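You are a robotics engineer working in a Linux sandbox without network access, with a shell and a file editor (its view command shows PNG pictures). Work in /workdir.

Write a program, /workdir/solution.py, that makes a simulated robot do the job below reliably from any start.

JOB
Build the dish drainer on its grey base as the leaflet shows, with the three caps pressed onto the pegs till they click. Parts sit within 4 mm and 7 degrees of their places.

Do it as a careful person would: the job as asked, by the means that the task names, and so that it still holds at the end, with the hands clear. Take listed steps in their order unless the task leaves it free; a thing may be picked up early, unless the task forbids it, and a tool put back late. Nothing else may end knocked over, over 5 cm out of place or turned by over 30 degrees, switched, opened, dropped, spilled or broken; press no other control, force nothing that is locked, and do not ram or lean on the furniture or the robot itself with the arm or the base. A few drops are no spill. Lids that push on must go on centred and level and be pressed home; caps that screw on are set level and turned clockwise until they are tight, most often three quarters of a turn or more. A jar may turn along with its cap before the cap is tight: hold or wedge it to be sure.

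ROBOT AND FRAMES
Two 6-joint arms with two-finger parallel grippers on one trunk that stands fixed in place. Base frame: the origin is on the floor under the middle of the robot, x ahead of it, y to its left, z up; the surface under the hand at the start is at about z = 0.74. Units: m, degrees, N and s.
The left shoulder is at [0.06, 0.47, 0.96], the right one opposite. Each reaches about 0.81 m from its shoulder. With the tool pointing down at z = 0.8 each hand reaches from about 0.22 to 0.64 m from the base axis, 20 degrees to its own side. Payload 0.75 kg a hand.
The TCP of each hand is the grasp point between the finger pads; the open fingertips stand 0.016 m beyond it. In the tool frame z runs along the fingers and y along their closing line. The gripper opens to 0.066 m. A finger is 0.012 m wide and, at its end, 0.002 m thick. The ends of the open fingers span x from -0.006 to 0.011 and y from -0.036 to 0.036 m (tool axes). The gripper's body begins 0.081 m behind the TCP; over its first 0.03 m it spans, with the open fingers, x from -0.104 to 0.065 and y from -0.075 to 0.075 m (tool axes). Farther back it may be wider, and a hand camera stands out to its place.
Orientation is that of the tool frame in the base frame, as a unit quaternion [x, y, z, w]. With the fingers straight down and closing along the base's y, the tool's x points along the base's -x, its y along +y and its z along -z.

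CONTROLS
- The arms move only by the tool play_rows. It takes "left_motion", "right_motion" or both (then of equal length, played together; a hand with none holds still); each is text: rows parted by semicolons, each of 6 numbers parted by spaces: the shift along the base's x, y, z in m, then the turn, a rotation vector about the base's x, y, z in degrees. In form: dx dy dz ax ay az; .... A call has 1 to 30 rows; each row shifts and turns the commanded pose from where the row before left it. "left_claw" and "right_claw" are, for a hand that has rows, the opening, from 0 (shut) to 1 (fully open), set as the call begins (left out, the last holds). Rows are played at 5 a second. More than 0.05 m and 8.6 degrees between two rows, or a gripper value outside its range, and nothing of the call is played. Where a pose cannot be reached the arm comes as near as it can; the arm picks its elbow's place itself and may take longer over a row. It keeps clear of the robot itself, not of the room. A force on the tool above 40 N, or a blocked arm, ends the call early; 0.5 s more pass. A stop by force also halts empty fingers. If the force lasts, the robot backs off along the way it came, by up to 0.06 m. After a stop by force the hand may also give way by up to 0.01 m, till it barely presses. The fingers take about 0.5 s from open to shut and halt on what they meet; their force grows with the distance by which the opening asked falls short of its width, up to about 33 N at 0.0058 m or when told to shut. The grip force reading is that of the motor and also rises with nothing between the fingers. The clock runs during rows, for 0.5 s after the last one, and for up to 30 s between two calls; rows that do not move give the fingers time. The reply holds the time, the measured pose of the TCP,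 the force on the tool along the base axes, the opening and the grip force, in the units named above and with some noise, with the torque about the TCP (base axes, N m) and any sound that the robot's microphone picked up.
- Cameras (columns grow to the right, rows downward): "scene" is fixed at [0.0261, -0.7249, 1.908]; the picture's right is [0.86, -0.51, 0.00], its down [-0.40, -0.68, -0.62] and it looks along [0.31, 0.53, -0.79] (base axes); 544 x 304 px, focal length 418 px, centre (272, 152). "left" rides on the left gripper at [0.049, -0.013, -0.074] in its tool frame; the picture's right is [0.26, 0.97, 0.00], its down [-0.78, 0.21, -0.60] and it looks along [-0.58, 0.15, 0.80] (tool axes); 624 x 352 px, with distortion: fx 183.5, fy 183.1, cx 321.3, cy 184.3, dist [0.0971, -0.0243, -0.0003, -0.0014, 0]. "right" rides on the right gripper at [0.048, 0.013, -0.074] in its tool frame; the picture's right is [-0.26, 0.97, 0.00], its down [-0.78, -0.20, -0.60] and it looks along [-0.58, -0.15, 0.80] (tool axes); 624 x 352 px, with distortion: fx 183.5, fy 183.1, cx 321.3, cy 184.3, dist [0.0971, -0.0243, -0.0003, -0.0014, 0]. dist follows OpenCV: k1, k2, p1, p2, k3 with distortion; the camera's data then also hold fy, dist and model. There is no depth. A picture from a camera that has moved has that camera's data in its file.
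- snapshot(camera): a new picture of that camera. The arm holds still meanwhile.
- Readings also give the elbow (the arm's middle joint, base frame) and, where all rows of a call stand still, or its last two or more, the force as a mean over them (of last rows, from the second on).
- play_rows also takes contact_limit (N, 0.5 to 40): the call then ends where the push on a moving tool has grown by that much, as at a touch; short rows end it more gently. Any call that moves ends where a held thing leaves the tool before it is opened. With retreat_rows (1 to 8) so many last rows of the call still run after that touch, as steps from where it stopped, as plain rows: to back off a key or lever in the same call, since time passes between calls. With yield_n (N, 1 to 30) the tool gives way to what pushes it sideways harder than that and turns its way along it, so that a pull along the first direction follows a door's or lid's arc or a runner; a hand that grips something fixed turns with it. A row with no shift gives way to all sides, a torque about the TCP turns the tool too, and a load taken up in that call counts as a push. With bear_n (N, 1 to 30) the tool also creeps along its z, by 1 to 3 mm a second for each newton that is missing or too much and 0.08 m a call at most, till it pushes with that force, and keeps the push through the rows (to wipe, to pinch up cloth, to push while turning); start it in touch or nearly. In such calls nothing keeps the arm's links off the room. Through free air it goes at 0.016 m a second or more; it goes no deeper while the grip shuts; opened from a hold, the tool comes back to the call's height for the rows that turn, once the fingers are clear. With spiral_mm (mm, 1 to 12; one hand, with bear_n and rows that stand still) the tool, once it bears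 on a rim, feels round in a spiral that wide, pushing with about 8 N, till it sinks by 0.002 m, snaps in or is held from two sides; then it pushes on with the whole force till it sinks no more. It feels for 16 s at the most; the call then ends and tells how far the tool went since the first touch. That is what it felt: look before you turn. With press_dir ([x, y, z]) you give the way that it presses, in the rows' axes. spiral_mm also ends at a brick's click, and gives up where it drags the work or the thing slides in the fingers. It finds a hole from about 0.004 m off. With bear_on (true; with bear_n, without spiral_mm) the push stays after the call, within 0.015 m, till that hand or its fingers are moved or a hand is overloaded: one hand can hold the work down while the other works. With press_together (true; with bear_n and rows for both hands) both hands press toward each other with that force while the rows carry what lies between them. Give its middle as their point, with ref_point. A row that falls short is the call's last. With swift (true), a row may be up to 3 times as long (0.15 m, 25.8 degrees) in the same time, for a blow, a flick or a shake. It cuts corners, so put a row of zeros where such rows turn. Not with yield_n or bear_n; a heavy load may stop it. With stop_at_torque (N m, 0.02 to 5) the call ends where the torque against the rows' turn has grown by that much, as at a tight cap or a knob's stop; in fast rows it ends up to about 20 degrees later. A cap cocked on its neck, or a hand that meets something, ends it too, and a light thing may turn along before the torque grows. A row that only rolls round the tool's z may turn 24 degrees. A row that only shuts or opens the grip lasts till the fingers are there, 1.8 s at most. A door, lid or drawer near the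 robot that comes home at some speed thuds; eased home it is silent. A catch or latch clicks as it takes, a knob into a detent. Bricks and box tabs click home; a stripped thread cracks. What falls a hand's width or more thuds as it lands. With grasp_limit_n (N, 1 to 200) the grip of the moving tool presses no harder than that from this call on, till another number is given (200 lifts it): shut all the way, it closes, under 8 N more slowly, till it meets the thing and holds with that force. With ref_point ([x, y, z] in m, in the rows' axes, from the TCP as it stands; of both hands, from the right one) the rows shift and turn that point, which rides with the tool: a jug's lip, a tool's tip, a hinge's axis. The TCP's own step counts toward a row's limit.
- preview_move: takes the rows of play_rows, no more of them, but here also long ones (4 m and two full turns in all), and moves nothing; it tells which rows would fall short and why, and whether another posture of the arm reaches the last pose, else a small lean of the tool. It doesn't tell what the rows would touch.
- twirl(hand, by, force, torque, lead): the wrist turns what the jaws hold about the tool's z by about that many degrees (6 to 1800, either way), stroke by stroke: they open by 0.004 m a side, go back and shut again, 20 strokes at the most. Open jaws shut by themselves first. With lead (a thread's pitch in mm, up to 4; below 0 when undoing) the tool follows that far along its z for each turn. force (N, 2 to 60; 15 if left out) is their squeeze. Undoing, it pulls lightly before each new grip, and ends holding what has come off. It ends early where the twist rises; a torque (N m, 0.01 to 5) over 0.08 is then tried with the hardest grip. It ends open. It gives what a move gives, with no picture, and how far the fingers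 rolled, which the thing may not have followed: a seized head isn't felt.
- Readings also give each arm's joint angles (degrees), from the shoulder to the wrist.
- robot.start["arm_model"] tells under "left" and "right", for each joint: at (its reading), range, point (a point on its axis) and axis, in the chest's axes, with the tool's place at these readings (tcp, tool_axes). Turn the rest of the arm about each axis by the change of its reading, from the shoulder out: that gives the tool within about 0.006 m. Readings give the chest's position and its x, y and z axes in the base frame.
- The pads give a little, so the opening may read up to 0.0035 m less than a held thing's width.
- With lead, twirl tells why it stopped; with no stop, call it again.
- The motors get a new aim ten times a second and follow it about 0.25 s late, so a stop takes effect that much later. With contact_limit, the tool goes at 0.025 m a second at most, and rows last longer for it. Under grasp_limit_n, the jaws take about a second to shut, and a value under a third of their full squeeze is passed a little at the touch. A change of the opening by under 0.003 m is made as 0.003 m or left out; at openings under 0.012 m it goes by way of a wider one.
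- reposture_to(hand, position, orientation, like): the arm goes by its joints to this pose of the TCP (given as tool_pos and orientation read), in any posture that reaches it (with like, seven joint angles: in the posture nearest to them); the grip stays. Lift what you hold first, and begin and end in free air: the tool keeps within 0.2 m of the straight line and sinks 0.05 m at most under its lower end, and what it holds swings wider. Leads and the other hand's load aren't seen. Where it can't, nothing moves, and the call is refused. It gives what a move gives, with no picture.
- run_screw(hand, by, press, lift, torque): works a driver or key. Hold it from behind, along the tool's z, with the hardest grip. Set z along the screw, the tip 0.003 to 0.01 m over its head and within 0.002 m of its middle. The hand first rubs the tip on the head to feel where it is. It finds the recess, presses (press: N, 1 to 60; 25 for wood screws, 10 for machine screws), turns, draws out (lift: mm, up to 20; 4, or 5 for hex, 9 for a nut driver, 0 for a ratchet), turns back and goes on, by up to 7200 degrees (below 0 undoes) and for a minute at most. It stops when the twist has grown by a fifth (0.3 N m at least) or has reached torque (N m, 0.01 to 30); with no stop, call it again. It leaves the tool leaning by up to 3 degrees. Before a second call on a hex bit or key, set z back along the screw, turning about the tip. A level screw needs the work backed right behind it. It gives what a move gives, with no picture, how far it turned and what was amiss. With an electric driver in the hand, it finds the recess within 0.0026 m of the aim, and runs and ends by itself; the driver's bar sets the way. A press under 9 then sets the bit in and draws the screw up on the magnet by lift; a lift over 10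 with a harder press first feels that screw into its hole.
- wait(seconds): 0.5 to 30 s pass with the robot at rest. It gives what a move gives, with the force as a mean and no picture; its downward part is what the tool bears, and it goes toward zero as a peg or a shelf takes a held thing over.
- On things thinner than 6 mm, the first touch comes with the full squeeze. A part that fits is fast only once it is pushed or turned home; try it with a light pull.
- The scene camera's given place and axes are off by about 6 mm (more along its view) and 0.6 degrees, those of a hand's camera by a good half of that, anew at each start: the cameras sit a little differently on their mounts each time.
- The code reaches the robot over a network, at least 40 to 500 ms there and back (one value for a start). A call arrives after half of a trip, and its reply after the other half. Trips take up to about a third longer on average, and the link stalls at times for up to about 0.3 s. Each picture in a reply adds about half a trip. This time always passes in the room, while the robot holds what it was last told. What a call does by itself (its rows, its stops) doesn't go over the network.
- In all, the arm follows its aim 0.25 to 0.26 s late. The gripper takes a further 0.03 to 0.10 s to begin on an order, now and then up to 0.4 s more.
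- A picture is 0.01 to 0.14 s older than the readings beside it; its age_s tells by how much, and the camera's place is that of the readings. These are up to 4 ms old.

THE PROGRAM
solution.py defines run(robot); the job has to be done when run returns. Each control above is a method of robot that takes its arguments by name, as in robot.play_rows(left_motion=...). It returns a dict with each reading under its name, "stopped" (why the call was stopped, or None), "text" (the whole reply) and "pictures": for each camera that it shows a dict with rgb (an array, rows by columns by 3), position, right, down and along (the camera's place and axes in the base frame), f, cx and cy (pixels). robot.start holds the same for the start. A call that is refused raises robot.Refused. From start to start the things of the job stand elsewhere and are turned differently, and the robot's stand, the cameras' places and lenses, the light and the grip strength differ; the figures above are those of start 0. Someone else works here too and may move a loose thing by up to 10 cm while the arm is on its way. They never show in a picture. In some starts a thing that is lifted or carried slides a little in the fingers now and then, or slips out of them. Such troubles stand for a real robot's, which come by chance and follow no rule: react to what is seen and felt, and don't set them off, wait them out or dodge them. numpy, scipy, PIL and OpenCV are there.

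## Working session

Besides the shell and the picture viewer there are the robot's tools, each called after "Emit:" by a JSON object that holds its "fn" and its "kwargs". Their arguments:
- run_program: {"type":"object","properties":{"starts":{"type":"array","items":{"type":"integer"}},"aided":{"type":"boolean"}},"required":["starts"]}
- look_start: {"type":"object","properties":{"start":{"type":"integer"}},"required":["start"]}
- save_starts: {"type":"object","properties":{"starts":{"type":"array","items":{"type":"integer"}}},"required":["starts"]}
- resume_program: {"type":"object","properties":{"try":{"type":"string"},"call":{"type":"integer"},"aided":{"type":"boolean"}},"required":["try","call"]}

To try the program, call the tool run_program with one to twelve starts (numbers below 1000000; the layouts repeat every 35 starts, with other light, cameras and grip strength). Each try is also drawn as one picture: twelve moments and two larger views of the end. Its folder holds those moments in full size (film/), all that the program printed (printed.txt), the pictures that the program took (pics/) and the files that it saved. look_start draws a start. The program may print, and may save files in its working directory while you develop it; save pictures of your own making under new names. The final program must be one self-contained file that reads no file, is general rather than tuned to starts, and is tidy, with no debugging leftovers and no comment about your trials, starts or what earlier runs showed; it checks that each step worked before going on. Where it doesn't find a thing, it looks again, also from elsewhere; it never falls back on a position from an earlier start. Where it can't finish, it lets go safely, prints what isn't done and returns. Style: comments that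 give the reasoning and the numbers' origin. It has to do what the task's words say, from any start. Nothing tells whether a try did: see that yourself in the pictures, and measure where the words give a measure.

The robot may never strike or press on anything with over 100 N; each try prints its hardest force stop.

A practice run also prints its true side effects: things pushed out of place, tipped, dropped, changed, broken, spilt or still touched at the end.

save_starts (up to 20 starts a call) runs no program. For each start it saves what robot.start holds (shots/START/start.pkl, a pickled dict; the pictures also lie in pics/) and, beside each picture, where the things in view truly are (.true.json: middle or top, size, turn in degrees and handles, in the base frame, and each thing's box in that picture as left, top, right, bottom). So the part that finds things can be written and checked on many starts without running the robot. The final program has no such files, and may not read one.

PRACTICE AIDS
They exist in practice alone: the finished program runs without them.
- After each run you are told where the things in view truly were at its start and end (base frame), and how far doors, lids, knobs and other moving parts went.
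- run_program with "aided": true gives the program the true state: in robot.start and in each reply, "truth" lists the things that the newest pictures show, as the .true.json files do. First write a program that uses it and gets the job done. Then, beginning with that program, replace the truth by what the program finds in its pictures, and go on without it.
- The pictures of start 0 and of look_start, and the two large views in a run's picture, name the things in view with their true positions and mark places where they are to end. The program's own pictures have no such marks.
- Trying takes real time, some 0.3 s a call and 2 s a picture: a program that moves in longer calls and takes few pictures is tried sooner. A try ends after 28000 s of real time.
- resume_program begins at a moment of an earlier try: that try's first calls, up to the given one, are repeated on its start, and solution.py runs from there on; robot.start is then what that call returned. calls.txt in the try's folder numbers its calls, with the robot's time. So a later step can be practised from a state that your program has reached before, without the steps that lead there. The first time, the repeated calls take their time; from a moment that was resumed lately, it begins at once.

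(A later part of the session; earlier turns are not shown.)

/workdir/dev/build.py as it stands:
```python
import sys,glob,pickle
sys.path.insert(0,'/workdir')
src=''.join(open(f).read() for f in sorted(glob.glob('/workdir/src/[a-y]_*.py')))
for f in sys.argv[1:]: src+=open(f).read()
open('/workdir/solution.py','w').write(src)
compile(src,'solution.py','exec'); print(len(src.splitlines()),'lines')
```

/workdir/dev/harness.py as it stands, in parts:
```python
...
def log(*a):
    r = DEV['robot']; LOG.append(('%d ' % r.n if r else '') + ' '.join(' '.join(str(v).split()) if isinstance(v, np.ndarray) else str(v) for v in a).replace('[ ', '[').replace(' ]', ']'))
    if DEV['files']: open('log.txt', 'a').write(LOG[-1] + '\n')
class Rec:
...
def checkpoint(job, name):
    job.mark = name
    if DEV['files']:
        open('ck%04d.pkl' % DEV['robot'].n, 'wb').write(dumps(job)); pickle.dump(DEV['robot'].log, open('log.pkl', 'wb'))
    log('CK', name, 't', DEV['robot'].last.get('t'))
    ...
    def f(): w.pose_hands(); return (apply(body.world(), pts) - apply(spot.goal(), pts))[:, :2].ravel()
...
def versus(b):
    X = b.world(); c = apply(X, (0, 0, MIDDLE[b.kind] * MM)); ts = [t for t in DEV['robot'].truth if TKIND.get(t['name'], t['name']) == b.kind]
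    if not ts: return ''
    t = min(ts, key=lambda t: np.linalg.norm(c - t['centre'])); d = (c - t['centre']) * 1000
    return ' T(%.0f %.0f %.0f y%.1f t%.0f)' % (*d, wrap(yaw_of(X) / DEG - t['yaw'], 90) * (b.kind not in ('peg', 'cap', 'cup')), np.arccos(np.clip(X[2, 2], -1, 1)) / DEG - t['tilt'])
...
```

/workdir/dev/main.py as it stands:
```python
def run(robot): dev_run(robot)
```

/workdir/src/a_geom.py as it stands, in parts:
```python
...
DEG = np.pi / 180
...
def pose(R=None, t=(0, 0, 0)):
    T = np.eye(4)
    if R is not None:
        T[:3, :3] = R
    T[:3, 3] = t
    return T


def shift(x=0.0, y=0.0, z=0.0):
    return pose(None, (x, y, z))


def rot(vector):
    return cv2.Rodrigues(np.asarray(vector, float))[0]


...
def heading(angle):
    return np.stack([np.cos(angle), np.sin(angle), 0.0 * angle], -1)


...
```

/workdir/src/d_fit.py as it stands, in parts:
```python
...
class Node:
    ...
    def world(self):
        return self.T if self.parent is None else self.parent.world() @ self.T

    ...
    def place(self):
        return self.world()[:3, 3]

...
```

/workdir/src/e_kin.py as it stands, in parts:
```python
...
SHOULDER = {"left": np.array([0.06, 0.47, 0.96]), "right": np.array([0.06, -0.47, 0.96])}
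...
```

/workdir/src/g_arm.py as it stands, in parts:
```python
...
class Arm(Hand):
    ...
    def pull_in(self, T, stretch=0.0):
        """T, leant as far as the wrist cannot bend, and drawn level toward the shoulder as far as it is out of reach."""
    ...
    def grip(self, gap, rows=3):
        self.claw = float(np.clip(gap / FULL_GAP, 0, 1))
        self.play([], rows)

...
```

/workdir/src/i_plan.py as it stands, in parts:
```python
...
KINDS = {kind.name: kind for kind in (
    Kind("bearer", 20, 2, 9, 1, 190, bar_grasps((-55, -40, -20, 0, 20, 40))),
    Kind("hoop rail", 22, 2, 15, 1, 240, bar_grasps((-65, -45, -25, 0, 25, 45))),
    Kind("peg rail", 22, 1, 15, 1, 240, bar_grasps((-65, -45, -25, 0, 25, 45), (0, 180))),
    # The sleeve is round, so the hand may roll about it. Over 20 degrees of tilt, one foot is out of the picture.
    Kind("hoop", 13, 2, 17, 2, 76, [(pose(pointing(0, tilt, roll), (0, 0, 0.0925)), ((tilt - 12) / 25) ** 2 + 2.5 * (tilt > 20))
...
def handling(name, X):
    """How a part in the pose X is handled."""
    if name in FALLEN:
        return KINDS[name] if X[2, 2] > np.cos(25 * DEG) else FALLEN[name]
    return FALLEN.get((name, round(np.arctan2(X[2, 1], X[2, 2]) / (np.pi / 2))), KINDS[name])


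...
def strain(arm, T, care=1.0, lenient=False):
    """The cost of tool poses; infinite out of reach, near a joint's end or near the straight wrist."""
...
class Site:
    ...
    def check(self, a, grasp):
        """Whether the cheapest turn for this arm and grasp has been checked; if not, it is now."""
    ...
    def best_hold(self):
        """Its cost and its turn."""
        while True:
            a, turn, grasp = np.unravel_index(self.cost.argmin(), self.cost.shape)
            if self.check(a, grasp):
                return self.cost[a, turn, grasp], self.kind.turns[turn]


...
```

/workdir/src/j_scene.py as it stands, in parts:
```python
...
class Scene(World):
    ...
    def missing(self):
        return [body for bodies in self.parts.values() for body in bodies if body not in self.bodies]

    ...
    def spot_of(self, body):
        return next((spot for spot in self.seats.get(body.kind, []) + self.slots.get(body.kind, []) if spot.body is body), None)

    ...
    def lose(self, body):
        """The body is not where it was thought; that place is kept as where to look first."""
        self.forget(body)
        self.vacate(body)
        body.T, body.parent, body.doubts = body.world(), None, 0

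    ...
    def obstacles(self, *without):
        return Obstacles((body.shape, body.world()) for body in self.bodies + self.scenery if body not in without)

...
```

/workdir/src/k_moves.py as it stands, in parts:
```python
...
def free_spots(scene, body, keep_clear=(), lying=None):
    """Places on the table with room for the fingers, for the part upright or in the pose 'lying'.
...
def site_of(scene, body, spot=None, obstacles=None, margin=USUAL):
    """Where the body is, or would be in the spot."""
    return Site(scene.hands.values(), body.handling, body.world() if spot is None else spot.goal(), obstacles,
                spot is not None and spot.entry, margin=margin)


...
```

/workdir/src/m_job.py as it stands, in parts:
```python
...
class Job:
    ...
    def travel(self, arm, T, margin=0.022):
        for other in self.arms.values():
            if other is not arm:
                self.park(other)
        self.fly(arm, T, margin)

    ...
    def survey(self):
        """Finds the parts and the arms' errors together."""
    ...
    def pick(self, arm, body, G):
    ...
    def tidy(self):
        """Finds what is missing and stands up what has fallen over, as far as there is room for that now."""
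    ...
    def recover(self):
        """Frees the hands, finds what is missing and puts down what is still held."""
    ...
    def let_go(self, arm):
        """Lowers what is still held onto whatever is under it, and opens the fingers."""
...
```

```bash
cd /workdir; grep -v "confirm\|CK\|clues" runs/038_start97/log.txt | grep -v "   see.*  *tray T" | cut -c1-160 | head -50; grep "   see.*hoop rail" runs/038_start97/log.txt | cut -c1-130 | head -14
```

```text
215 SEARCH close ('hoop rail', array([0.431, 0.4  , 0.799]))
224 holes [[[0.03, 0.03]]]
224   found hoop rail [0.431 0.424 0.752] False up -0.02
224 righting hoop rail 10 1 52 40
235   shut 0.0274 [0.7 0.4 -0.7 -0. 0.1 0.1]
236   !! stopped in row 7 (left hand): the held thing left the tool; the commanded pose is now the measured one
236 TROUBLE stopped in row 7 (left hand): the held thing left the tool; the commanded pose is now the measured one
238 SEARCH close ('hoop rail', array([0.431, 0.424, 0.78]))
247 holes [[[-0.03, -0.03]]]
247   found hoop rail [0.429 0.438 0.755] False up -0.00
247 righting hoop rail 24 1 52 40
249    WIDE [24.03 0.97] [0.2 1.2 0. 0.2 0. 0.9]
258    WIDE [24.84 0.98] [0.6 0.7 -2.8 0.4 -1.3 -0.2]
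263   shut 0.0275 [0.7 0.8 0.8 -0.1 0.2 -0.3]
265 PLACE left hoop rail [0.284 0.548 0.745] reach 0.420 lean 57 q456 -5 89 -93
272   down [-0.3 0.7 1.2] F [-4. -2.6 8.]
273   down [-0.3 0.8 1.1] F [-2.1 1.1 10.4]
274   down [-0.2 0.7 1.] F [-2.5 0.5 16.8]
277 SEARCH close ('hoop rail', array([0.284, 0.548, 0.745]))
288 holes [[[0.28, 0.28]]]
288   found hoop rail [0.285 0.551 0.74] False up 1.00
302   shut 0.0216 [-0.6 -2.1 1.4 0.4 0. 0.2]
304 PLACE left hoop rail [0.372 0.11 0.757] reach 0.420 lean 15 q456 -18 36 -120
308    WIDE [46.97 0.99] [-0.3 0.1 -2.6 0.1 1.7 0.]
319   plunge [-1. 0.7 15.7] 1.3 2 [-0.4 -0.5 10.7] F [1.9 -0.5 1.9] sd [0.3 0.3] 
320   plunge [-1. 0.7 15.7] 1.3 2 [-0.4 1. 3.9] F [-3.9 3.3 1.8] sd [0.3 0.3] 
321   down [0.3 0.6 0.5] F [-4. 2.9 6.5]
322   home [0.1 0.1 0.7] 1.2
326   END [-0.2 0.3 -0.2 0.5 0. -0.1]
326 SEARCH close ('peg rail', array([0.503, 0.489, 0.74]))
335 holes [[[0.06, -0.05]]]
335   found peg rail [0.508 0.511 0.751] False up -0.00
335 righting peg rail 10 1 128 91
352   shut 0.0275 [-3.9 1.2 -3.4 -0.3 -0.5 0.4]
354 PLACE left peg rail [0.344 0.489 0.745] reach 0.465 lean 57 q456 -1 96 88
359   down [1.3 0.6 0.7] F [-3.7 0.1 1.9]
362 SEARCH close ('peg rail', array([0.344, 0.489, 0.745]))
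371    CARRIER tray 16 of 36 -> 25 [-0.7 0.8 -0. -0. -0. 0.5]
371 holes [[[0.27, -0.09]]]
371   found peg rail [0.355 0.49 0.74] False up 1.00
371 GIVEUP enough
375 JUDGE BAD br0.8 hl0.4 hl1.0 pl390.5 hp184.5 hp211.9 hp244.7 hp281.1 hp319.1 pg217.2 pg281.7 pg346.8 cp400.4 cp496.7 cp286.8 calls 375 t 609.4 cpu 42
226    see [0. -0.1 -0.1] hoop rail [-0.2 -0.9 -0.3 -0.5 -0.2 0.3] 36/1.00 c1.00 T(7 -9 1 y-0.4 t2) tray T(3 -9 0 y-0.5 t0)
230    see [-0.2 0. 0.] hoop rail [-0. -0.3 -0. 0.1 0. 0.2] 31/0.98 c1.00 T(7 -9 1 y-0.4 t1) tray T(3 -9 0 y-0.5 t0)
233    see [-0. -0.1 0.2] hoop rail [0. 0.2 0. 0.1 0. -0.] 26/0.95 c1.00 T(7 -9 1 y-0.4 t1) tray T(3 -9 0 y-0.5 t0)
249    see [-0.2 -0.3 -0.1] hoop rail [-0.1 0.7 -0.1 -0.1 -0.1 0.3] 24/0.75 c1.00 T(2 -10 3 y-1.1 t0) tray T(3 -10 0 y-0.5 t0) ODD
253    see [-0.2 -0.1 0.1] hoop rail [1.8 0.6 -0. -0.3 -0. 0.3] 26/0.97 c1.00 T(5 -10 2 y-1.1 t0) tray T(3 -9 0 y-0.5 t0)
258    see [-0.1 -0.1 0.1] hoop rail [1. -0. -0. -0.2 -0. 0.3] 25/0.59 c0.97 T(5 -7 2 y-2.1 t1) tray T(3 -9 0 y-0.5 t0) ODD peg ra
265    see [0.1 -0.1 -0.1] hoop rail [0.1 0. -0. -0. -0.1 -0.] 21/0.98 c1.00 T(5 -10 1 y-1.4 t0) tray T(3 -9 0 y-0.5 t0) ODD peg r
269    see [-0. 0. -0.] hoop rail [0. 0. 0. 0. 0. -0.1] 26/0.43 c0.96 T(9 -9 1 y-1.2 t1) tray T(3 -9 0 y-0.5 t0)
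271    see [-0. -0. -0.] hoop rail [0. 0.1 -0. -0. -0. -0.1] 26/0.39 c0.94 T(10 -9 1 y-1.2 t1) tray T(3 -9 0 y-0.5 t0)
290    see [0. -0.4 0.4] hoop rail [0.1 0.1 0. -0. 0. -0.] 47/1.00 c1.00 T(9 -7 0 y-0.3 t0) tray T(3 -10 0 y-0.5 t0) ODD peg rail 
295    see [0. -0. 0.2] hoop rail [0. -0. 0. -0. 0. -0.] 51/0.97 c1.00 T(9 -7 0 y-0.3 t0) tray T(3 -10 0 y-0.5 t0) ODD peg rail 20
300    see [0.1 -0.1 0.1] hoop rail [0. 0. 0. 0. -0. 0.] 45/0.93 c1.00 T(9 -7 0 y-0.3 t0) tray T(3 -10 0 y-0.5 t0) ODD peg rail 20
304    see [-0. -0.2 0.] hoop rail [-0.2 -0.2 0. -0.1 0.1 0.] 47/0.99 c1.00 T(9 -7 0 y-1.1 t0) tray T(3 -10 0 y-0.5 t0) ODD peg ra
308    see [-0. 0.3 0.1] hoop rail [0.1 0.1 0.1 0.1 -0.1 0.] 46/0.78 c1.00 T(2 -9 3 y-1.4 t-2) tray T(3 -10 0 y-0.5 t0)
```

```bash
cd /workdir; cat > dev/drop.py <<'EOF'
def drop_one(job, kind, random):
    scene = job.scene
    sites = [(site_of(scene, b, None, scene.obstacles(b)), b) for b in scene.parts[kind] if b in scene.bodies and b.handling.rest is None]
    site, body = min(sites, key=lambda s: s[0].best_hold()[0])
    while True:
        a, turn, g = np.unravel_index((site.cost + site.kind.cost).argmin(), site.cost.shape)
        if site.check(a, g): break
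    arm = site.arms[a]; job.pick(arm, body, site.kind.turns[turn] @ site.kind.grasps[g])
    spots = [s for s in free_spots(scene, scene.parts['cup'][0]) if 0.3 < np.linalg.norm((s.T[:3, 3] - SHOULDER[arm.name])[:2]) < 0.5 and s.T[0, 3] > scene.edge + 0.1]
    spot = spots[random.integers(len(spots))]
    X = body.world(); T = shift(*(spot.T[:3, 3] - X[:3, 3] + (0, 0, 0.03))) @ arm.tool.T
    turn = rot(heading(random.uniform(0, 6.3)) * (50 if kind in ('cap', 'cup') else 20) * DEG)
    for k in range(20):
        P = pose(rot(heading(random.uniform(0, 6.3)) * (48 if kind in ('cap', 'cup') else 20) * DEG) @ T[:3, :3], T[:3, 3])
        if np.isfinite(strain(arm, P)): T = P; break
    job.travel(arm, arm.pull_in(T)); arm.grip(arm.gap + 0.025, 8)
    scene.lose(body); job.load[arm] = None
    log('DROP', kind, body.place().round(3)); checkpoint(job, 'trouble')
    return body
def experiment(self):
    random = np.random.default_rng(int(1e4 * self.arms['left'].q[0]) % 1000)
    scene = self.scene
    self.survey(); checkpoint(self, 'survey')
    for kind in DROPS:
        body = None
        try:
            body = drop_one(self, kind, random)
            for i in range(4):
                try:
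                    self.recover(); self.tidy(); break
                except (Trouble, Stopped) as e:
                    log('TROUBLE', e)
                    for arm in self.arms.values():
                        if arm.hold is not None and isinstance(e, (Failed, Stopped)): arm.failed.append(arm.hold)
                        arm.hold = None
                    checkpoint(self, 'trouble')
            log('RESULT', kind, 'up %.2f' % body.world()[2, 2], versus(body), scene.spot_of(body) is not None)
        except (GiveUp, Trouble, Stopped) as e:
            log('RESULT', kind, 'gave up', repr(e))
            for arm in self.arms.values(): self.let_go(arm)
        for b in scene.missing() + [b for b in scene.bodies if b.handling and b.handling.rest is not None]:
            if b in scene.parts[b.kind]: scene.parts[b.kind].remove(b)
            b.handling = KINDS[b.kind]
DROPS = ('cap', 'cup', 'peg', 'hoop', 'cap')
Job.run = experiment
EOF
python3 dev/build.py dev/harness.py dev/drop.py dev/main.py
```

```text
2943 lines
```

Emit:
{"fn": "run_program", "kwargs": {"starts": [4,9,12], "aided": true}}

```text
start 4: the program ran to its end; ended at 203 s after 127 calls; force stops 0; side effects: drainer cup is still touched; picture: runs/039_start4/film.png
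truly, at the start (base frame, m): drainer base middle [0.459, 0.038, 0.75], turned -92.0 degrees; notched bearer middle [0.37, 0.42, 0.753], turned -103.0 degrees; notched bearer middle [0.41, 0.515, 0.753], turned -87.0 degrees; hoop rail middle [0.407, 0.253, 0.754], turned 0.0 degrees; hoop rail middle [0.433, 0.302, 0.754], turned 2.0 degrees; peg rail middle [0.426, 0.356, 0.761], turned 1.0 degrees; plate hoop middle [0.528, -0.23, 0.794], turned -86.0 degrees; plate hoop middle [0.531, -0.274, 0.794], turned -86.0 degrees; plate hoop middle [0.535, -0.318, 0.794], turned -86.0 degrees; plate hoop middle [0.538, -0.361, 0.794], turned -86.0 degrees; plate hoop middle [0.541, -0.405, 0.794], turned -86.0 degrees; glass peg middle [0.437, -0.259, 0.8], turned -86.0 degrees; glass peg middle [0.442, -0.325, 0.8], turned -86.0 degrees; glass peg middle [0.447, -0.39, 0.8], turned -86.0 degrees; cutlery cup middle [0.325, -0.261, 0.785], turned -74.0 degrees; peg cap middle [0.286, -0.378, 0.749], turned 116.0 degrees
truly, at the end (base frame, m): drainer base middle [0.459, 0.038, 0.75], turned -92.0 degrees; notched bearer middle [0.37, 0.42, 0.753], turned -103.0 degrees; notched bearer middle [0.41, 0.515, 0.753], turned -87.0 degrees; hoop rail middle [0.407, 0.253, 0.754], turned 0.0 degrees; hoop rail middle [0.433, 0.302, 0.754], turned 2.0 degrees; peg rail middle [0.426, 0.356, 0.761], turned 1.0 degrees; plate hoop middle [0.579, -0.194, 0.794], turned -100.0 degrees; plate hoop middle [0.572, -0.238, 0.794], turned -100.0 degrees; plate hoop middle [0.564, -0.281, 0.794], turned -100.0 degrees; plate hoop middle [0.556, -0.325, 0.794], turned -100.0 degrees; plate hoop middle [0.549, -0.368, 0.794], turned -100.0 degrees; glass peg middle [0.483, -0.2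, 0.8], turned -100.0 degrees; glass peg middle [0.472, -0.265, 0.8], turned -91.0 degrees; cutlery cup middle [0.45, -0.272, 0.887], turned -146.0 degrees; peg cap middle [0.286, -0.378, 0.749], turned 116.0 degrees; peg cap middle [0.292, -0.425, 0.749], turned 164.0 degrees
Traceback (most recent call last):
  File "solution.py", line 2893, in dev_run
    else: Job(r).run()
          ~~~~~~~~~~^^
  File "solution.py", line 2940, in experiment
    b.handling = KINDS[b.kind]
                 ~~~~~^^^^^^^^
KeyError: 'holder'

127 JUDGE BAD br278.2 br361.1 hl214.4 hl265.8 pl339.1 hp213.1 hp239.3 hp268.9 hp302.8 hp338.7 pg218.7 pg284.2 pg349.9 cp222.9 cp478.6 calls 127 t 202.6 cpu 40

start 9: the program ran to its end; ended at 385 s after 216 calls; force stops 0; side effects: none; picture: runs/039_start9/film.png
truly, at the start (base frame, m): drainer base middle [0.428, 0.0, 0.75], turned -90.0 degrees; notched bearer middle [0.411, 0.372, 0.753], turned 90.0 degrees; notched bearer middle [0.41, 0.463, 0.753], turned 70.0 degrees; hoop rail middle [0.424, 0.202, 0.754], turned 1.0 degrees; hoop rail middle [0.425, 0.245, 0.754], turned 0.0 degrees; peg rail middle [0.438, 0.31, 0.761], turned -2.0 degrees; plate hoop middle [0.501, -0.218, 0.794], turned -77.0 degrees; plate hoop middle [0.511, -0.261, 0.794], turned -77.0 degrees; plate hoop middle [0.521, -0.304, 0.794], turned -77.0 degrees; plate hoop middle [0.53, -0.347, 0.794], turned -77.0 degrees; plate hoop middle [0.54, -0.39, 0.794], turned -77.0 degrees; glass peg middle [0.415, -0.26, 0.8], turned -77.0 degrees; glass peg middle [0.43, -0.325, 0.8], turned -77.0 degrees; glass peg middle [0.445, -0.389, 0.8], turned -77.0 degrees; cutlery cup middle [0.311, -0.291, 0.785], turned 147.0 degrees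; peg cap middle [0.341, -0.426, 0.749], turned -170.0 degrees
truly, at the end (base frame, m): drainer base middle [0.428, 0.0, 0.75], turned -90.0 degrees; notched bearer middle [0.411, 0.372, 0.753], turned 90.0 degrees; notched bearer middle [0.41, 0.463, 0.753], turned 70.0 degrees; hoop rail middle [0.424, 0.202, 0.754], turned 1.0 degrees; hoop rail middle [0.425, 0.245, 0.754], turned 0.0 degrees; peg rail middle [0.438, 0.31, 0.761], turned -2.0 degrees; plate hoop middle [0.501, -0.218, 0.794], turned -77.0 degrees; plate hoop middle [0.511, -0.261, 0.794], turned -77.0 degrees; plate hoop middle [0.52, -0.304, 0.794], turned -77.0 degrees; plate hoop middle [0.35, -0.563, 0.793], turned -71.0 degrees; plate hoop middle [0.54, -0.39, 0.794], turned -77.0 degrees; glass peg middle [0.43, -0.325, 0.8], turned -77.0 degrees; glass peg middle [0.445, -0.389, 0.8], turned -77.0 degrees; cutlery cup middle [0.357, -0.583, 0.785], turned 158.0 degrees; peg cap middle [0.341, -0.426, 0.749], turned -170.0 degrees; peg cap middle [0.346, -0.238, 0.749], turned 168.0 degrees
216 JUDGE BAD br252.6 br343.5 hl202.8 hl245.6 pl317.4 hp166.5 hp205.9 hp246.4 hp469.3 hp330.9 pg310.8 pg370.5 cp499.2 cp451.7 cp294.3 calls 216 t None cpu 90

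start 12: the program ran to its end; ended at 495 s after 340 calls; force stops 2, the hardest at 44 N; side effects: none; picture: runs/039_start12/film.png
truly, at the start (base frame, m): drainer base middle [0.389, -0.059, 0.75], turned -87.0 degrees; notched bearer middle [0.45, 0.352, 0.753], turned -97.0 degrees; notched bearer middle [0.351, 0.444, 0.753], turned 83.0 degrees; hoop rail middle [0.413, 0.151, 0.754], turned -3.0 degrees; hoop rail middle [0.421, 0.206, 0.754], turned 1.0 degrees; peg rail middle [0.429, 0.266, 0.761], turned 0.0 degrees; plate hoop middle [0.54, -0.286, 0.794], turned -86.0 degrees; plate hoop middle [0.543, -0.33, 0.794], turned -86.0 degrees; plate hoop middle [0.546, -0.374, 0.794], turned -86.0 degrees; plate hoop middle [0.549, -0.418, 0.794], turned -86.0 degrees; plate hoop middle [0.552, -0.462, 0.794], turned -86.0 degrees; glass peg middle [0.449, -0.315, 0.8], turned -86.0 degrees; glass peg middle [0.453, -0.381, 0.8], turned -86.0 degrees; glass peg middle [0.458, -0.447, 0.8], turned -86.0 degrees; cutlery cup middle [0.313, -0.281, 0.785], turned 21.0 degrees; peg cap middle [0.325, -0.538, 0.749], turned -95.0 degrees
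truly, at the end (base frame, m): drainer base middle [0.389, -0.059, 0.75], turned -87.0 degrees; notched bearer middle [0.45, 0.352, 0.753], turned -97.0 degrees; notched bearer middle [0.351, 0.444, 0.753], turned 83.0 degrees; hoop rail middle [0.413, 0.151, 0.754], turned -3.0 degrees; hoop rail middle [0.421, 0.206, 0.754], turned 1.0 degrees; peg rail middle [0.429, 0.266, 0.761], turned 0.0 degrees; plate hoop middle [0.555, -0.288, 0.794], turned -90.0 degrees; plate hoop middle [0.555, -0.331, 0.794], turned -90.0 degrees; plate hoop middle [0.555, -0.374, 0.794], turned -90.0 degrees; plate hoop middle [0.555, -0.421, 0.794], turned -90.0 degrees; plate hoop middle [0.572, -0.426, 0.769], turned -21.0 degrees; glass peg middle [0.461, -0.31, 0.8], turned -90.0 degrees; glass peg middle [0.283, -0.508, 0.795], turned 68.0 degrees; glass peg middle [0.462, -0.442, 0.8], turned -89.0 degrees; cutlery cup middle [0.472, -0.516, 0.785], turned 10.0 degrees; peg cap middle [0.419, -0.607, 0.749], turned -156.0 degrees
340 JUDGE BAD br298.9 br384.5 hl212.0 hl267.5 pl323.5 hp239.4 hp265.4 hp295.4 hp331.5 hp348.4 pg232.2 pg467.3 pg363.8 cp355.9 cp544.9 calls 340 t None cpu 115
```

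```bash
cd /workdir; for s in 4 9 12; do echo == $s; grep -E "DROP|RESULT|TROUBLE|righting|found|PICK|PLACE|shut" runs/039_start$s/log.txt | cut -c1-125; done
```

```text
== 4
37 PICK right cap [0.245 -0.113 0.74] reach 0.403 lean 0 q456 0 41 62
49   shut 0.014 [0.5 -0.2 -0.2 0.2 -0.1 0.1]
55 DROP cap [0.361 -0.243 0.776]
65   found cap [0.36 -0.238 0.74] False up 1.00
65 RESULT cap up 1.00  T(74 140 0 y-0.0 t0) False
65 PICK right cup [0.322 -0.267 0.74] reach 0.336 lean 0 q456 -0 42 -7
76   shut 0.0544 [1. -0.3 0.2 0.1 -0.1 0.3]
82 DROP cup [0.502 -0.575 0.792]
92   found cup [0.57 -0.478 0.764] False up 0.02
92 righting cup 11 1 149 39
92 PICK right cup [0.57 -0.478 0.764] reach 0.478 lean 39 q456 45 61 -98
108   shut 0.054 [1.2 0.6 0.3 -0. 0.3 0.3]
110 PLACE right cup [0.377 -0.49 0.74] reach 0.485 lean 53 q456 -2 100 -2
121 RESULT cup up 1.00  T(-6 -7 0 y0.0 t-180) False
121 PICK right peg [0.433 -0.267 0.745] reach 0.407 lean 20 q456 -28 46 98
125 RESULT peg gave up Trouble('the holder is not where it was')
== 9
37 PICK right cap [0.271 -0.117 0.74] reach 0.415 lean 0 q456 -0 42 -16
49   shut 0.0134 [1.4 0.7 0.7 0.1 0. -0.5]
55 DROP cap [0.359 -0.234 0.776]
65   found cap [0.353 -0.236 0.74] False up 1.00
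65 RESULT cap up 1.00  T(12 190 0 y-0.0 t0) False
65 PICK right cup [0.318 -0.289 0.74] reach 0.320 lean 0 q456 -0 41 -10
81   shut 0.0544 [-1.5 -0. -0.7 -0. -0.2 -0.1]
87 DROP cup [0.388 -0.568 0.793]
97   found cup [0.366 -0.58 0.74] False up 1.00
97 RESULT cup up 1.00  T(9 4 -1 y0.0 t0) False
97 PICK right peg [0.422 -0.258 0.745] reach 0.393 lean 20 q456 -29 42 92
110   shut 0.0128 [1. 0. 1.2 0.2 0.2 0.]
116 DROP peg [0.516 -0.508 0.773]
126   found peg [0.503 -0.507 0.745] False up 0.28
126 righting peg 28 1 267 109
126 PICK right peg [0.503 -0.507 0.745] reach 0.496 lean 22 q456 13 74 -109
137   shut 0.0125 [-0.4 0.4 -0.5 -0.2 -0.1 -0.2]
139 PLACE right peg [0.406 -0.429 0.74] reach 0.497 lean 90 q456 49 117 -153
150 RESULT peg up 1.00  T(8 4 0 y-0.0 t0) False
150 PICK right hoop [0.538 -0.343 0.745] reach 0.466 lean 10 q456 -0 49 2
162   shut 0.0096 [1.6 -0.6 0.4 0.1 0.2 0.1]
168 DROP hoop [0.352 -0.552 0.776]
185   found hoop [0.363 -0.552 0.744] False up 0.99
185 RESULT hoop up 0.99  T(11 7 0 y-0.6 t6) False
185 PICK left cap [0.283 -0.013 0.74] reach 0.495 lean 11 q456 -3 43 13
199   shut 0.0138 [0.9 0.4 0. -0.1 0.2 0.3]
205 DROP cap [0.474 0.524 0.776]
215   found cap [0.479 0.527 0.74] False up 1.00
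215 RESULT cap up 1.00  T(138 953 0 y-0.0 t0) False
== 12
37 PICK right cap [0.406 -0.548 0.74] reach 0.358 lean 0 q456 -0 35 -13
52   shut 0.0144 [0.3 0.1 -1.2 0.1 -0.4 -0.1]
57 RESULT cap gave up Stopped('stopped in row 4 (right hand): the force on the tool passed its limit at 40 N (the readings ar
60 PICK right cup [0.307 -0.278 0.74] reach 0.318 lean 0 q456 -0 41 -7
77   shut 0.0537 [0.6 -0.2 -0.3 0.3 0.2 0.3]
83 DROP cup [0.458 -0.501 0.793]
100   found cup [0.462 -0.511 0.74] False up 1.00
116   found cap [0.402 -0.307 0.74] False up 1.00
116 RESULT cup up 1.00  T(-5 4 -1 y-0.0 t0) False
116 PICK right peg [0.458 -0.373 0.745] reach 0.395 lean 20 q456 -28 46 102
130   shut 0.0129 [-0.7 0.2 -0.2 -0.1 0.2 0.2]
136 DROP peg [0.373 -0.396 0.774]
146   found peg [0.373 -0.396 0.746] False up -0.01
146 righting peg 25 1 222 109
146 PICK right peg [0.373 -0.396 0.746] reach 0.324 lean 46 q456 56 54 22
148 TROUBLE the peg is not where it was
158   found peg [0.427 -0.361 0.746] False up 0.00
158 righting peg 33 1 222 109
158 PICK right peg [0.427 -0.361 0.746] reach 0.288 lean 31 q456 81 27 -166
171 TROUBLE stopped in row 1 (right hand): the force on the tool passed its limit at 44 N (the readings are from after the st
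172 righting peg 40 1 222 109
172 PICK right peg [0.427 -0.36 0.746] reach 0.287 lean 31 q456 82 27 -166
188   shut 0.0129 [1.1 0.8 -0.6 -0.1 0.1 -1.2]
190 PLACE right peg [0.271 -0.5 0.74] reach 0.399 lean 62 q456 10 94 6
201 RESULT peg up 1.00  T(-12 7 -0 y0.0 t0) False
201 PICK right hoop [0.553 -0.458 0.745] reach 0.464 lean 10 q456 0 49 0
219   shut 0.0096 [0.4 -0.6 -0.3 0. 0.1 -0.]
225 DROP hoop [0.384 -0.638 0.773]
234   found hoop [0.379 -0.635 0.779] False up -0.38
234 righting hoop 38 1 1 36
234 PICK right hoop [0.379 -0.635 0.779] reach 0.334 lean 26 q456 -50 35 60
250   shut 0.0117 [-0.6 -0.3 5.1 0.2 -0.2 -0.8]
252 PLACE right hoop [0.552 -0.458 0.745] reach 0.554 lean 89 q456 74 108 -39
288 TROUBLE the hoop is not where it was
306   found hoop [0.529 -0.443 0.748] False up 0.94
306 RESULT hoop up 0.94  T(-16 -10 -0 y-0.3 t18) False
306 PICK right cap [0.32 -0.535 0.74] reach 0.324 lean 15 q456 5 45 9
323   shut 0.0141 [-3.9 1.1 -2.8 -0.2 -0.6 -0.]
329 DROP cap [0.408 -0.588 0.771]
339   found cap [0.413 -0.604 0.74] False up 1.00
339 RESULT cap up 1.00  T(-6 3 0 y-0.0 t-90) False
```

```bash
cd /workdir; cat > tmp/mont.py <<'EOF'
import cv2,glob,sys,numpy as np
run=sys.argv[1]; ns=[int(a) for a in sys.argv[2:]]
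fs=sorted(glob.glob(f'/workdir/runs/{run}/v*.jpg'))
pick=[min(fs,key=lambda f:abs(int(f[-8:-4])-n)) for n in ns]; print([f[-8:-4] for f in pick])
ims=[cv2.resize(cv2.imread(f),(624,352),interpolation=cv2.INTER_AREA) for f in pick]
if len(ims)%2: ims.append(ims[0]*0)
cv2.imwrite('/workdir/tmp/m.jpg',np.vstack([np.hstack(ims[i:i+2]) for i in range(0,len(ims),2)]))
EOF
python3 tmp/mont.py 039_start4 90 105 121 125; awk '$1>=82 && $1<=125' runs/039_start4/log.txt | grep -E "confirm|see.*cup|!!|END|down" | cut -c1-130
```

```text
['0090', '0103', '0121', '0125']
92 confirm cup [0.559 -0.49   0.74]: 51 0.11 colour 0.62
92 confirm cup [0.529 -0.538  0.74]: 55 0.12 colour 0.75
92 confirm cup [0.82  -0.647  0.74]: 35 0.09 colour 0.56
92 confirm cup [0.219 -0.628  0.74]: 22 0.05 colour 0.58
92 confirm cup [0.57  -0.478  0.764]: 61 0.70 colour 1.00
95    see [-0.3 -0.5 -1.4] cup [-0.3 -0.2 -1.1 0.1 0.2 0.] 23/0.63 c1.00 T(-5 -8 -3 y-0.0 t0) tray T(-1 -8 -0 y-0.5 t0)
100    see [-0.1 -0.1 -0.1] cup [-0.1 0. 0.1 0. -0. -0.] 21/0.16 c1.00 T(-5 -8 -3 y-0.0 t0) tray T(-1 -8 -0 y-0.5 t0) ODD cup 21/0
103    see [-0.1 -0.2 -0.] cup [-0. 0. -0. 0. 0.1 0.] 21/0.68 c1.00 T(-5 -8 -1 y-0.0 t3) tray T(-1 -8 -0 y-0.5 t0)
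110    see [-0.1 0.1 0.1] cup [-0. -0. -0.1 0. -0. -0.] 19/0.76 c1.00 T(-6 -8 0 y0.0 t1) tray T(-1 -8 -0 y-0.5 t0)
114    see [0.2 0.7 0.4] cup [-0.3 0. 0. 0.1 0.2 -0.] 19/0.51 c0.97 T(-6 -8 -1 y-0.0 t-179) tray T(-1 -8 -0 y-0.5 t0)
116    see [0.1 0.2 0.2] cup [-0. -0. 0. -0. -0. -0.] 19/0.46 c0.98 T(-6 -7 -2 y-0.0 t-179) tray T(-1 -8 -0 y-0.5 t0)
117   down [0. -0.5 -1.6] F [-9. 0.3 2.5]
121    see [0.4 0.3 -0.3] cup [-0.2 -0.4 -0.5 0.3 -0.8 0.] 22/0.61 c0.99 T(-7 -8 -0 y0.0 t-179) tray T(-1 -8 -0 y-0.5 t0)
121   END [-0.2 -0.4 -0.5 0.3 -0.8 0.]
125    see [-0.1 0. -0.4] peg [-0. 0. 0. 0. -0. 0.] 18/0.00 c0.00 T(-45 -6 -0 y0.0 t-9) tray T(-1 -8 -0 y-0.5 t0) ODD holder 26/0.
```

View /workdir/tmp/m.jpg

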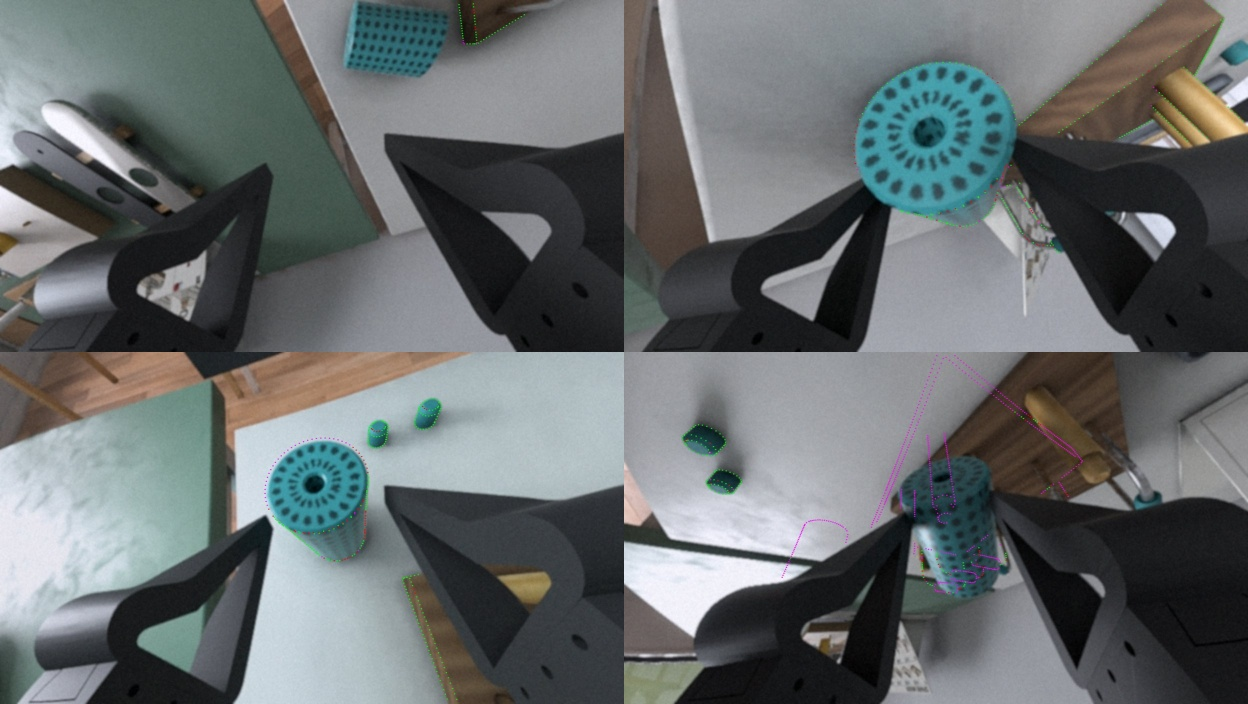

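```bash
cd /workdir; grep -n "holes" src/*.py | cut -c1-170; sed -n '/    def ring(/,/^$/p' src/b_shapes.py; awk '$1>=250 && $1<=290' runs/039_start12/log.txt | cut -c1-130 | head -24
```

```text
src/b_shapes.py:78:        self.holes = np.array([e[0].mean(0) for e in self.edges if e[2] == HOLE]).reshape(-1, 3)
src/h_find.py:172:    """How much darker than the wood beside them the pictures are where a rail at T would have its holes."""
src/h_find.py:176:        for hole in shape.holes:
src/i_plan.py:98:# in their notches, hoops and pegs down in their holes, caps 12 mm over the pegs' tips, the cup on its pin.
src/j_scene.py:11:# Where hoops and pegs stand in their holder; a hoop's holes are narrow, a peg can lean by 3 degrees.
src/j_scene.py:179:        # Upside down a part shows fewer edges that could tell against it; a rail's holes tell for it.
src/j_scene.py:246:        """The rails differ by their holes alone, which also tell the peg rail's ends apart."""
src/j_scene.py:251:        log("holes", str(contrast[-2:].astype(float).round(2).tolist()))  #dev
src/k_moves.py:45:    """Where a part can be left for a while. A cap would stay on a peg for good, and a hoop stands only in holes."""
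src/k_moves.py:46:    holes = [] if body.kind in ("cap", "cup") else [spot for spot in scene.spots(body.kind) if spot.body is None]
src/k_moves.py:48:    return lying if body.handling.brink is not None else holes + ([] if body.kind == "hoop" else free_spots(scene, body)) + lying
    def ring(self, centre, radius, kind=-1, axis=UP):
        P, D = self.circle(centre, radius, axis)
        self.edges.append((P, D, kind, 2 * np.pi * radius / len(P)))

250   !! stops so far: 2, the hardest at 44 N
250   shut 0.0117 [-0.6 -0.3 5.1 0.2 -0.2 -0.8]
251   !! stops so far: 2, the hardest at 44 N
252    see [0. -0.3 -0.1] hoop [-0. -0.9 -0.3 -0.5 -0.1 0.] 39/0.48 c1.00 T(-4 6 16 y2.3 t26) tray T(-7 3 0 y0.2 t0) ODD cup 13/0.
252 PLACE right hoop [0.552 -0.458 0.745] reach 0.554 lean 89 q456 74 108 -39
253   !! stops so far: 2, the hardest at 44 N
254   !! stops so far: 2, the hardest at 44 N
255   !! stops so far: 2, the hardest at 44 N
256    see [-0.9 -0.2 -0.1] hoop [0. -0.3 -0.1 -0.1 -0. 0.] 25/0.74 c1.00 T(-3 -13 -4 y-6.0 t-23) tray T(-7 3 0 y0.2 t0)
257   !! stops so far: 2, the hardest at 44 N
258   !! stops so far: 2, the hardest at 44 N
259    see [-0.4 -0.3 -0.7] hoop [-0. 0.1 0. 0.1 -0. 0.1] 36/0.51 c1.00 T(-4 -12 -4 y-5.9 t-26) tray T(-7 3 0 y0.2 t0)
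259   show [-0.037 0.114 0.09] 0.85 1.00
260   !! stops so far: 2, the hardest at 44 N
261   !! stops so far: 2, the hardest at 44 N
262   !! stops so far: 2, the hardest at 44 N
263    CARRIER holder 22 of 41 -> 28 [1.4 0.2 0. -0. -0. -0.4]
263    see [0.1 -0.4 -0.1] hoop [0. -0. -0. -0. -0. 0.] 22/0.46 c0.97 T(4 -22 -12 y-17.6 t-43) tray T(-7 3 0 y0.2 t0)
263    WIDE [26.5 0.56] [-0.7 -0.8 -0.3 -1.2 -0.4 -1.5]
264   !! stops so far: 2, the hardest at 44 N
265   !! stops so far: 2, the hardest at 44 N
266    see [-0. -0.2 -0.3] hoop [-0.2 -0.7 -0. -0.6 0.2 0.3] 36/0.44 c0.93 T(3 -21 -12 y-19.0 t-43) tray T(-7 3 0 y0.2 t0)
266   show [-0.037 0.114 0.09] 1.15 2.41
267   !! stops so far: 2, the hardest at 44 N
```

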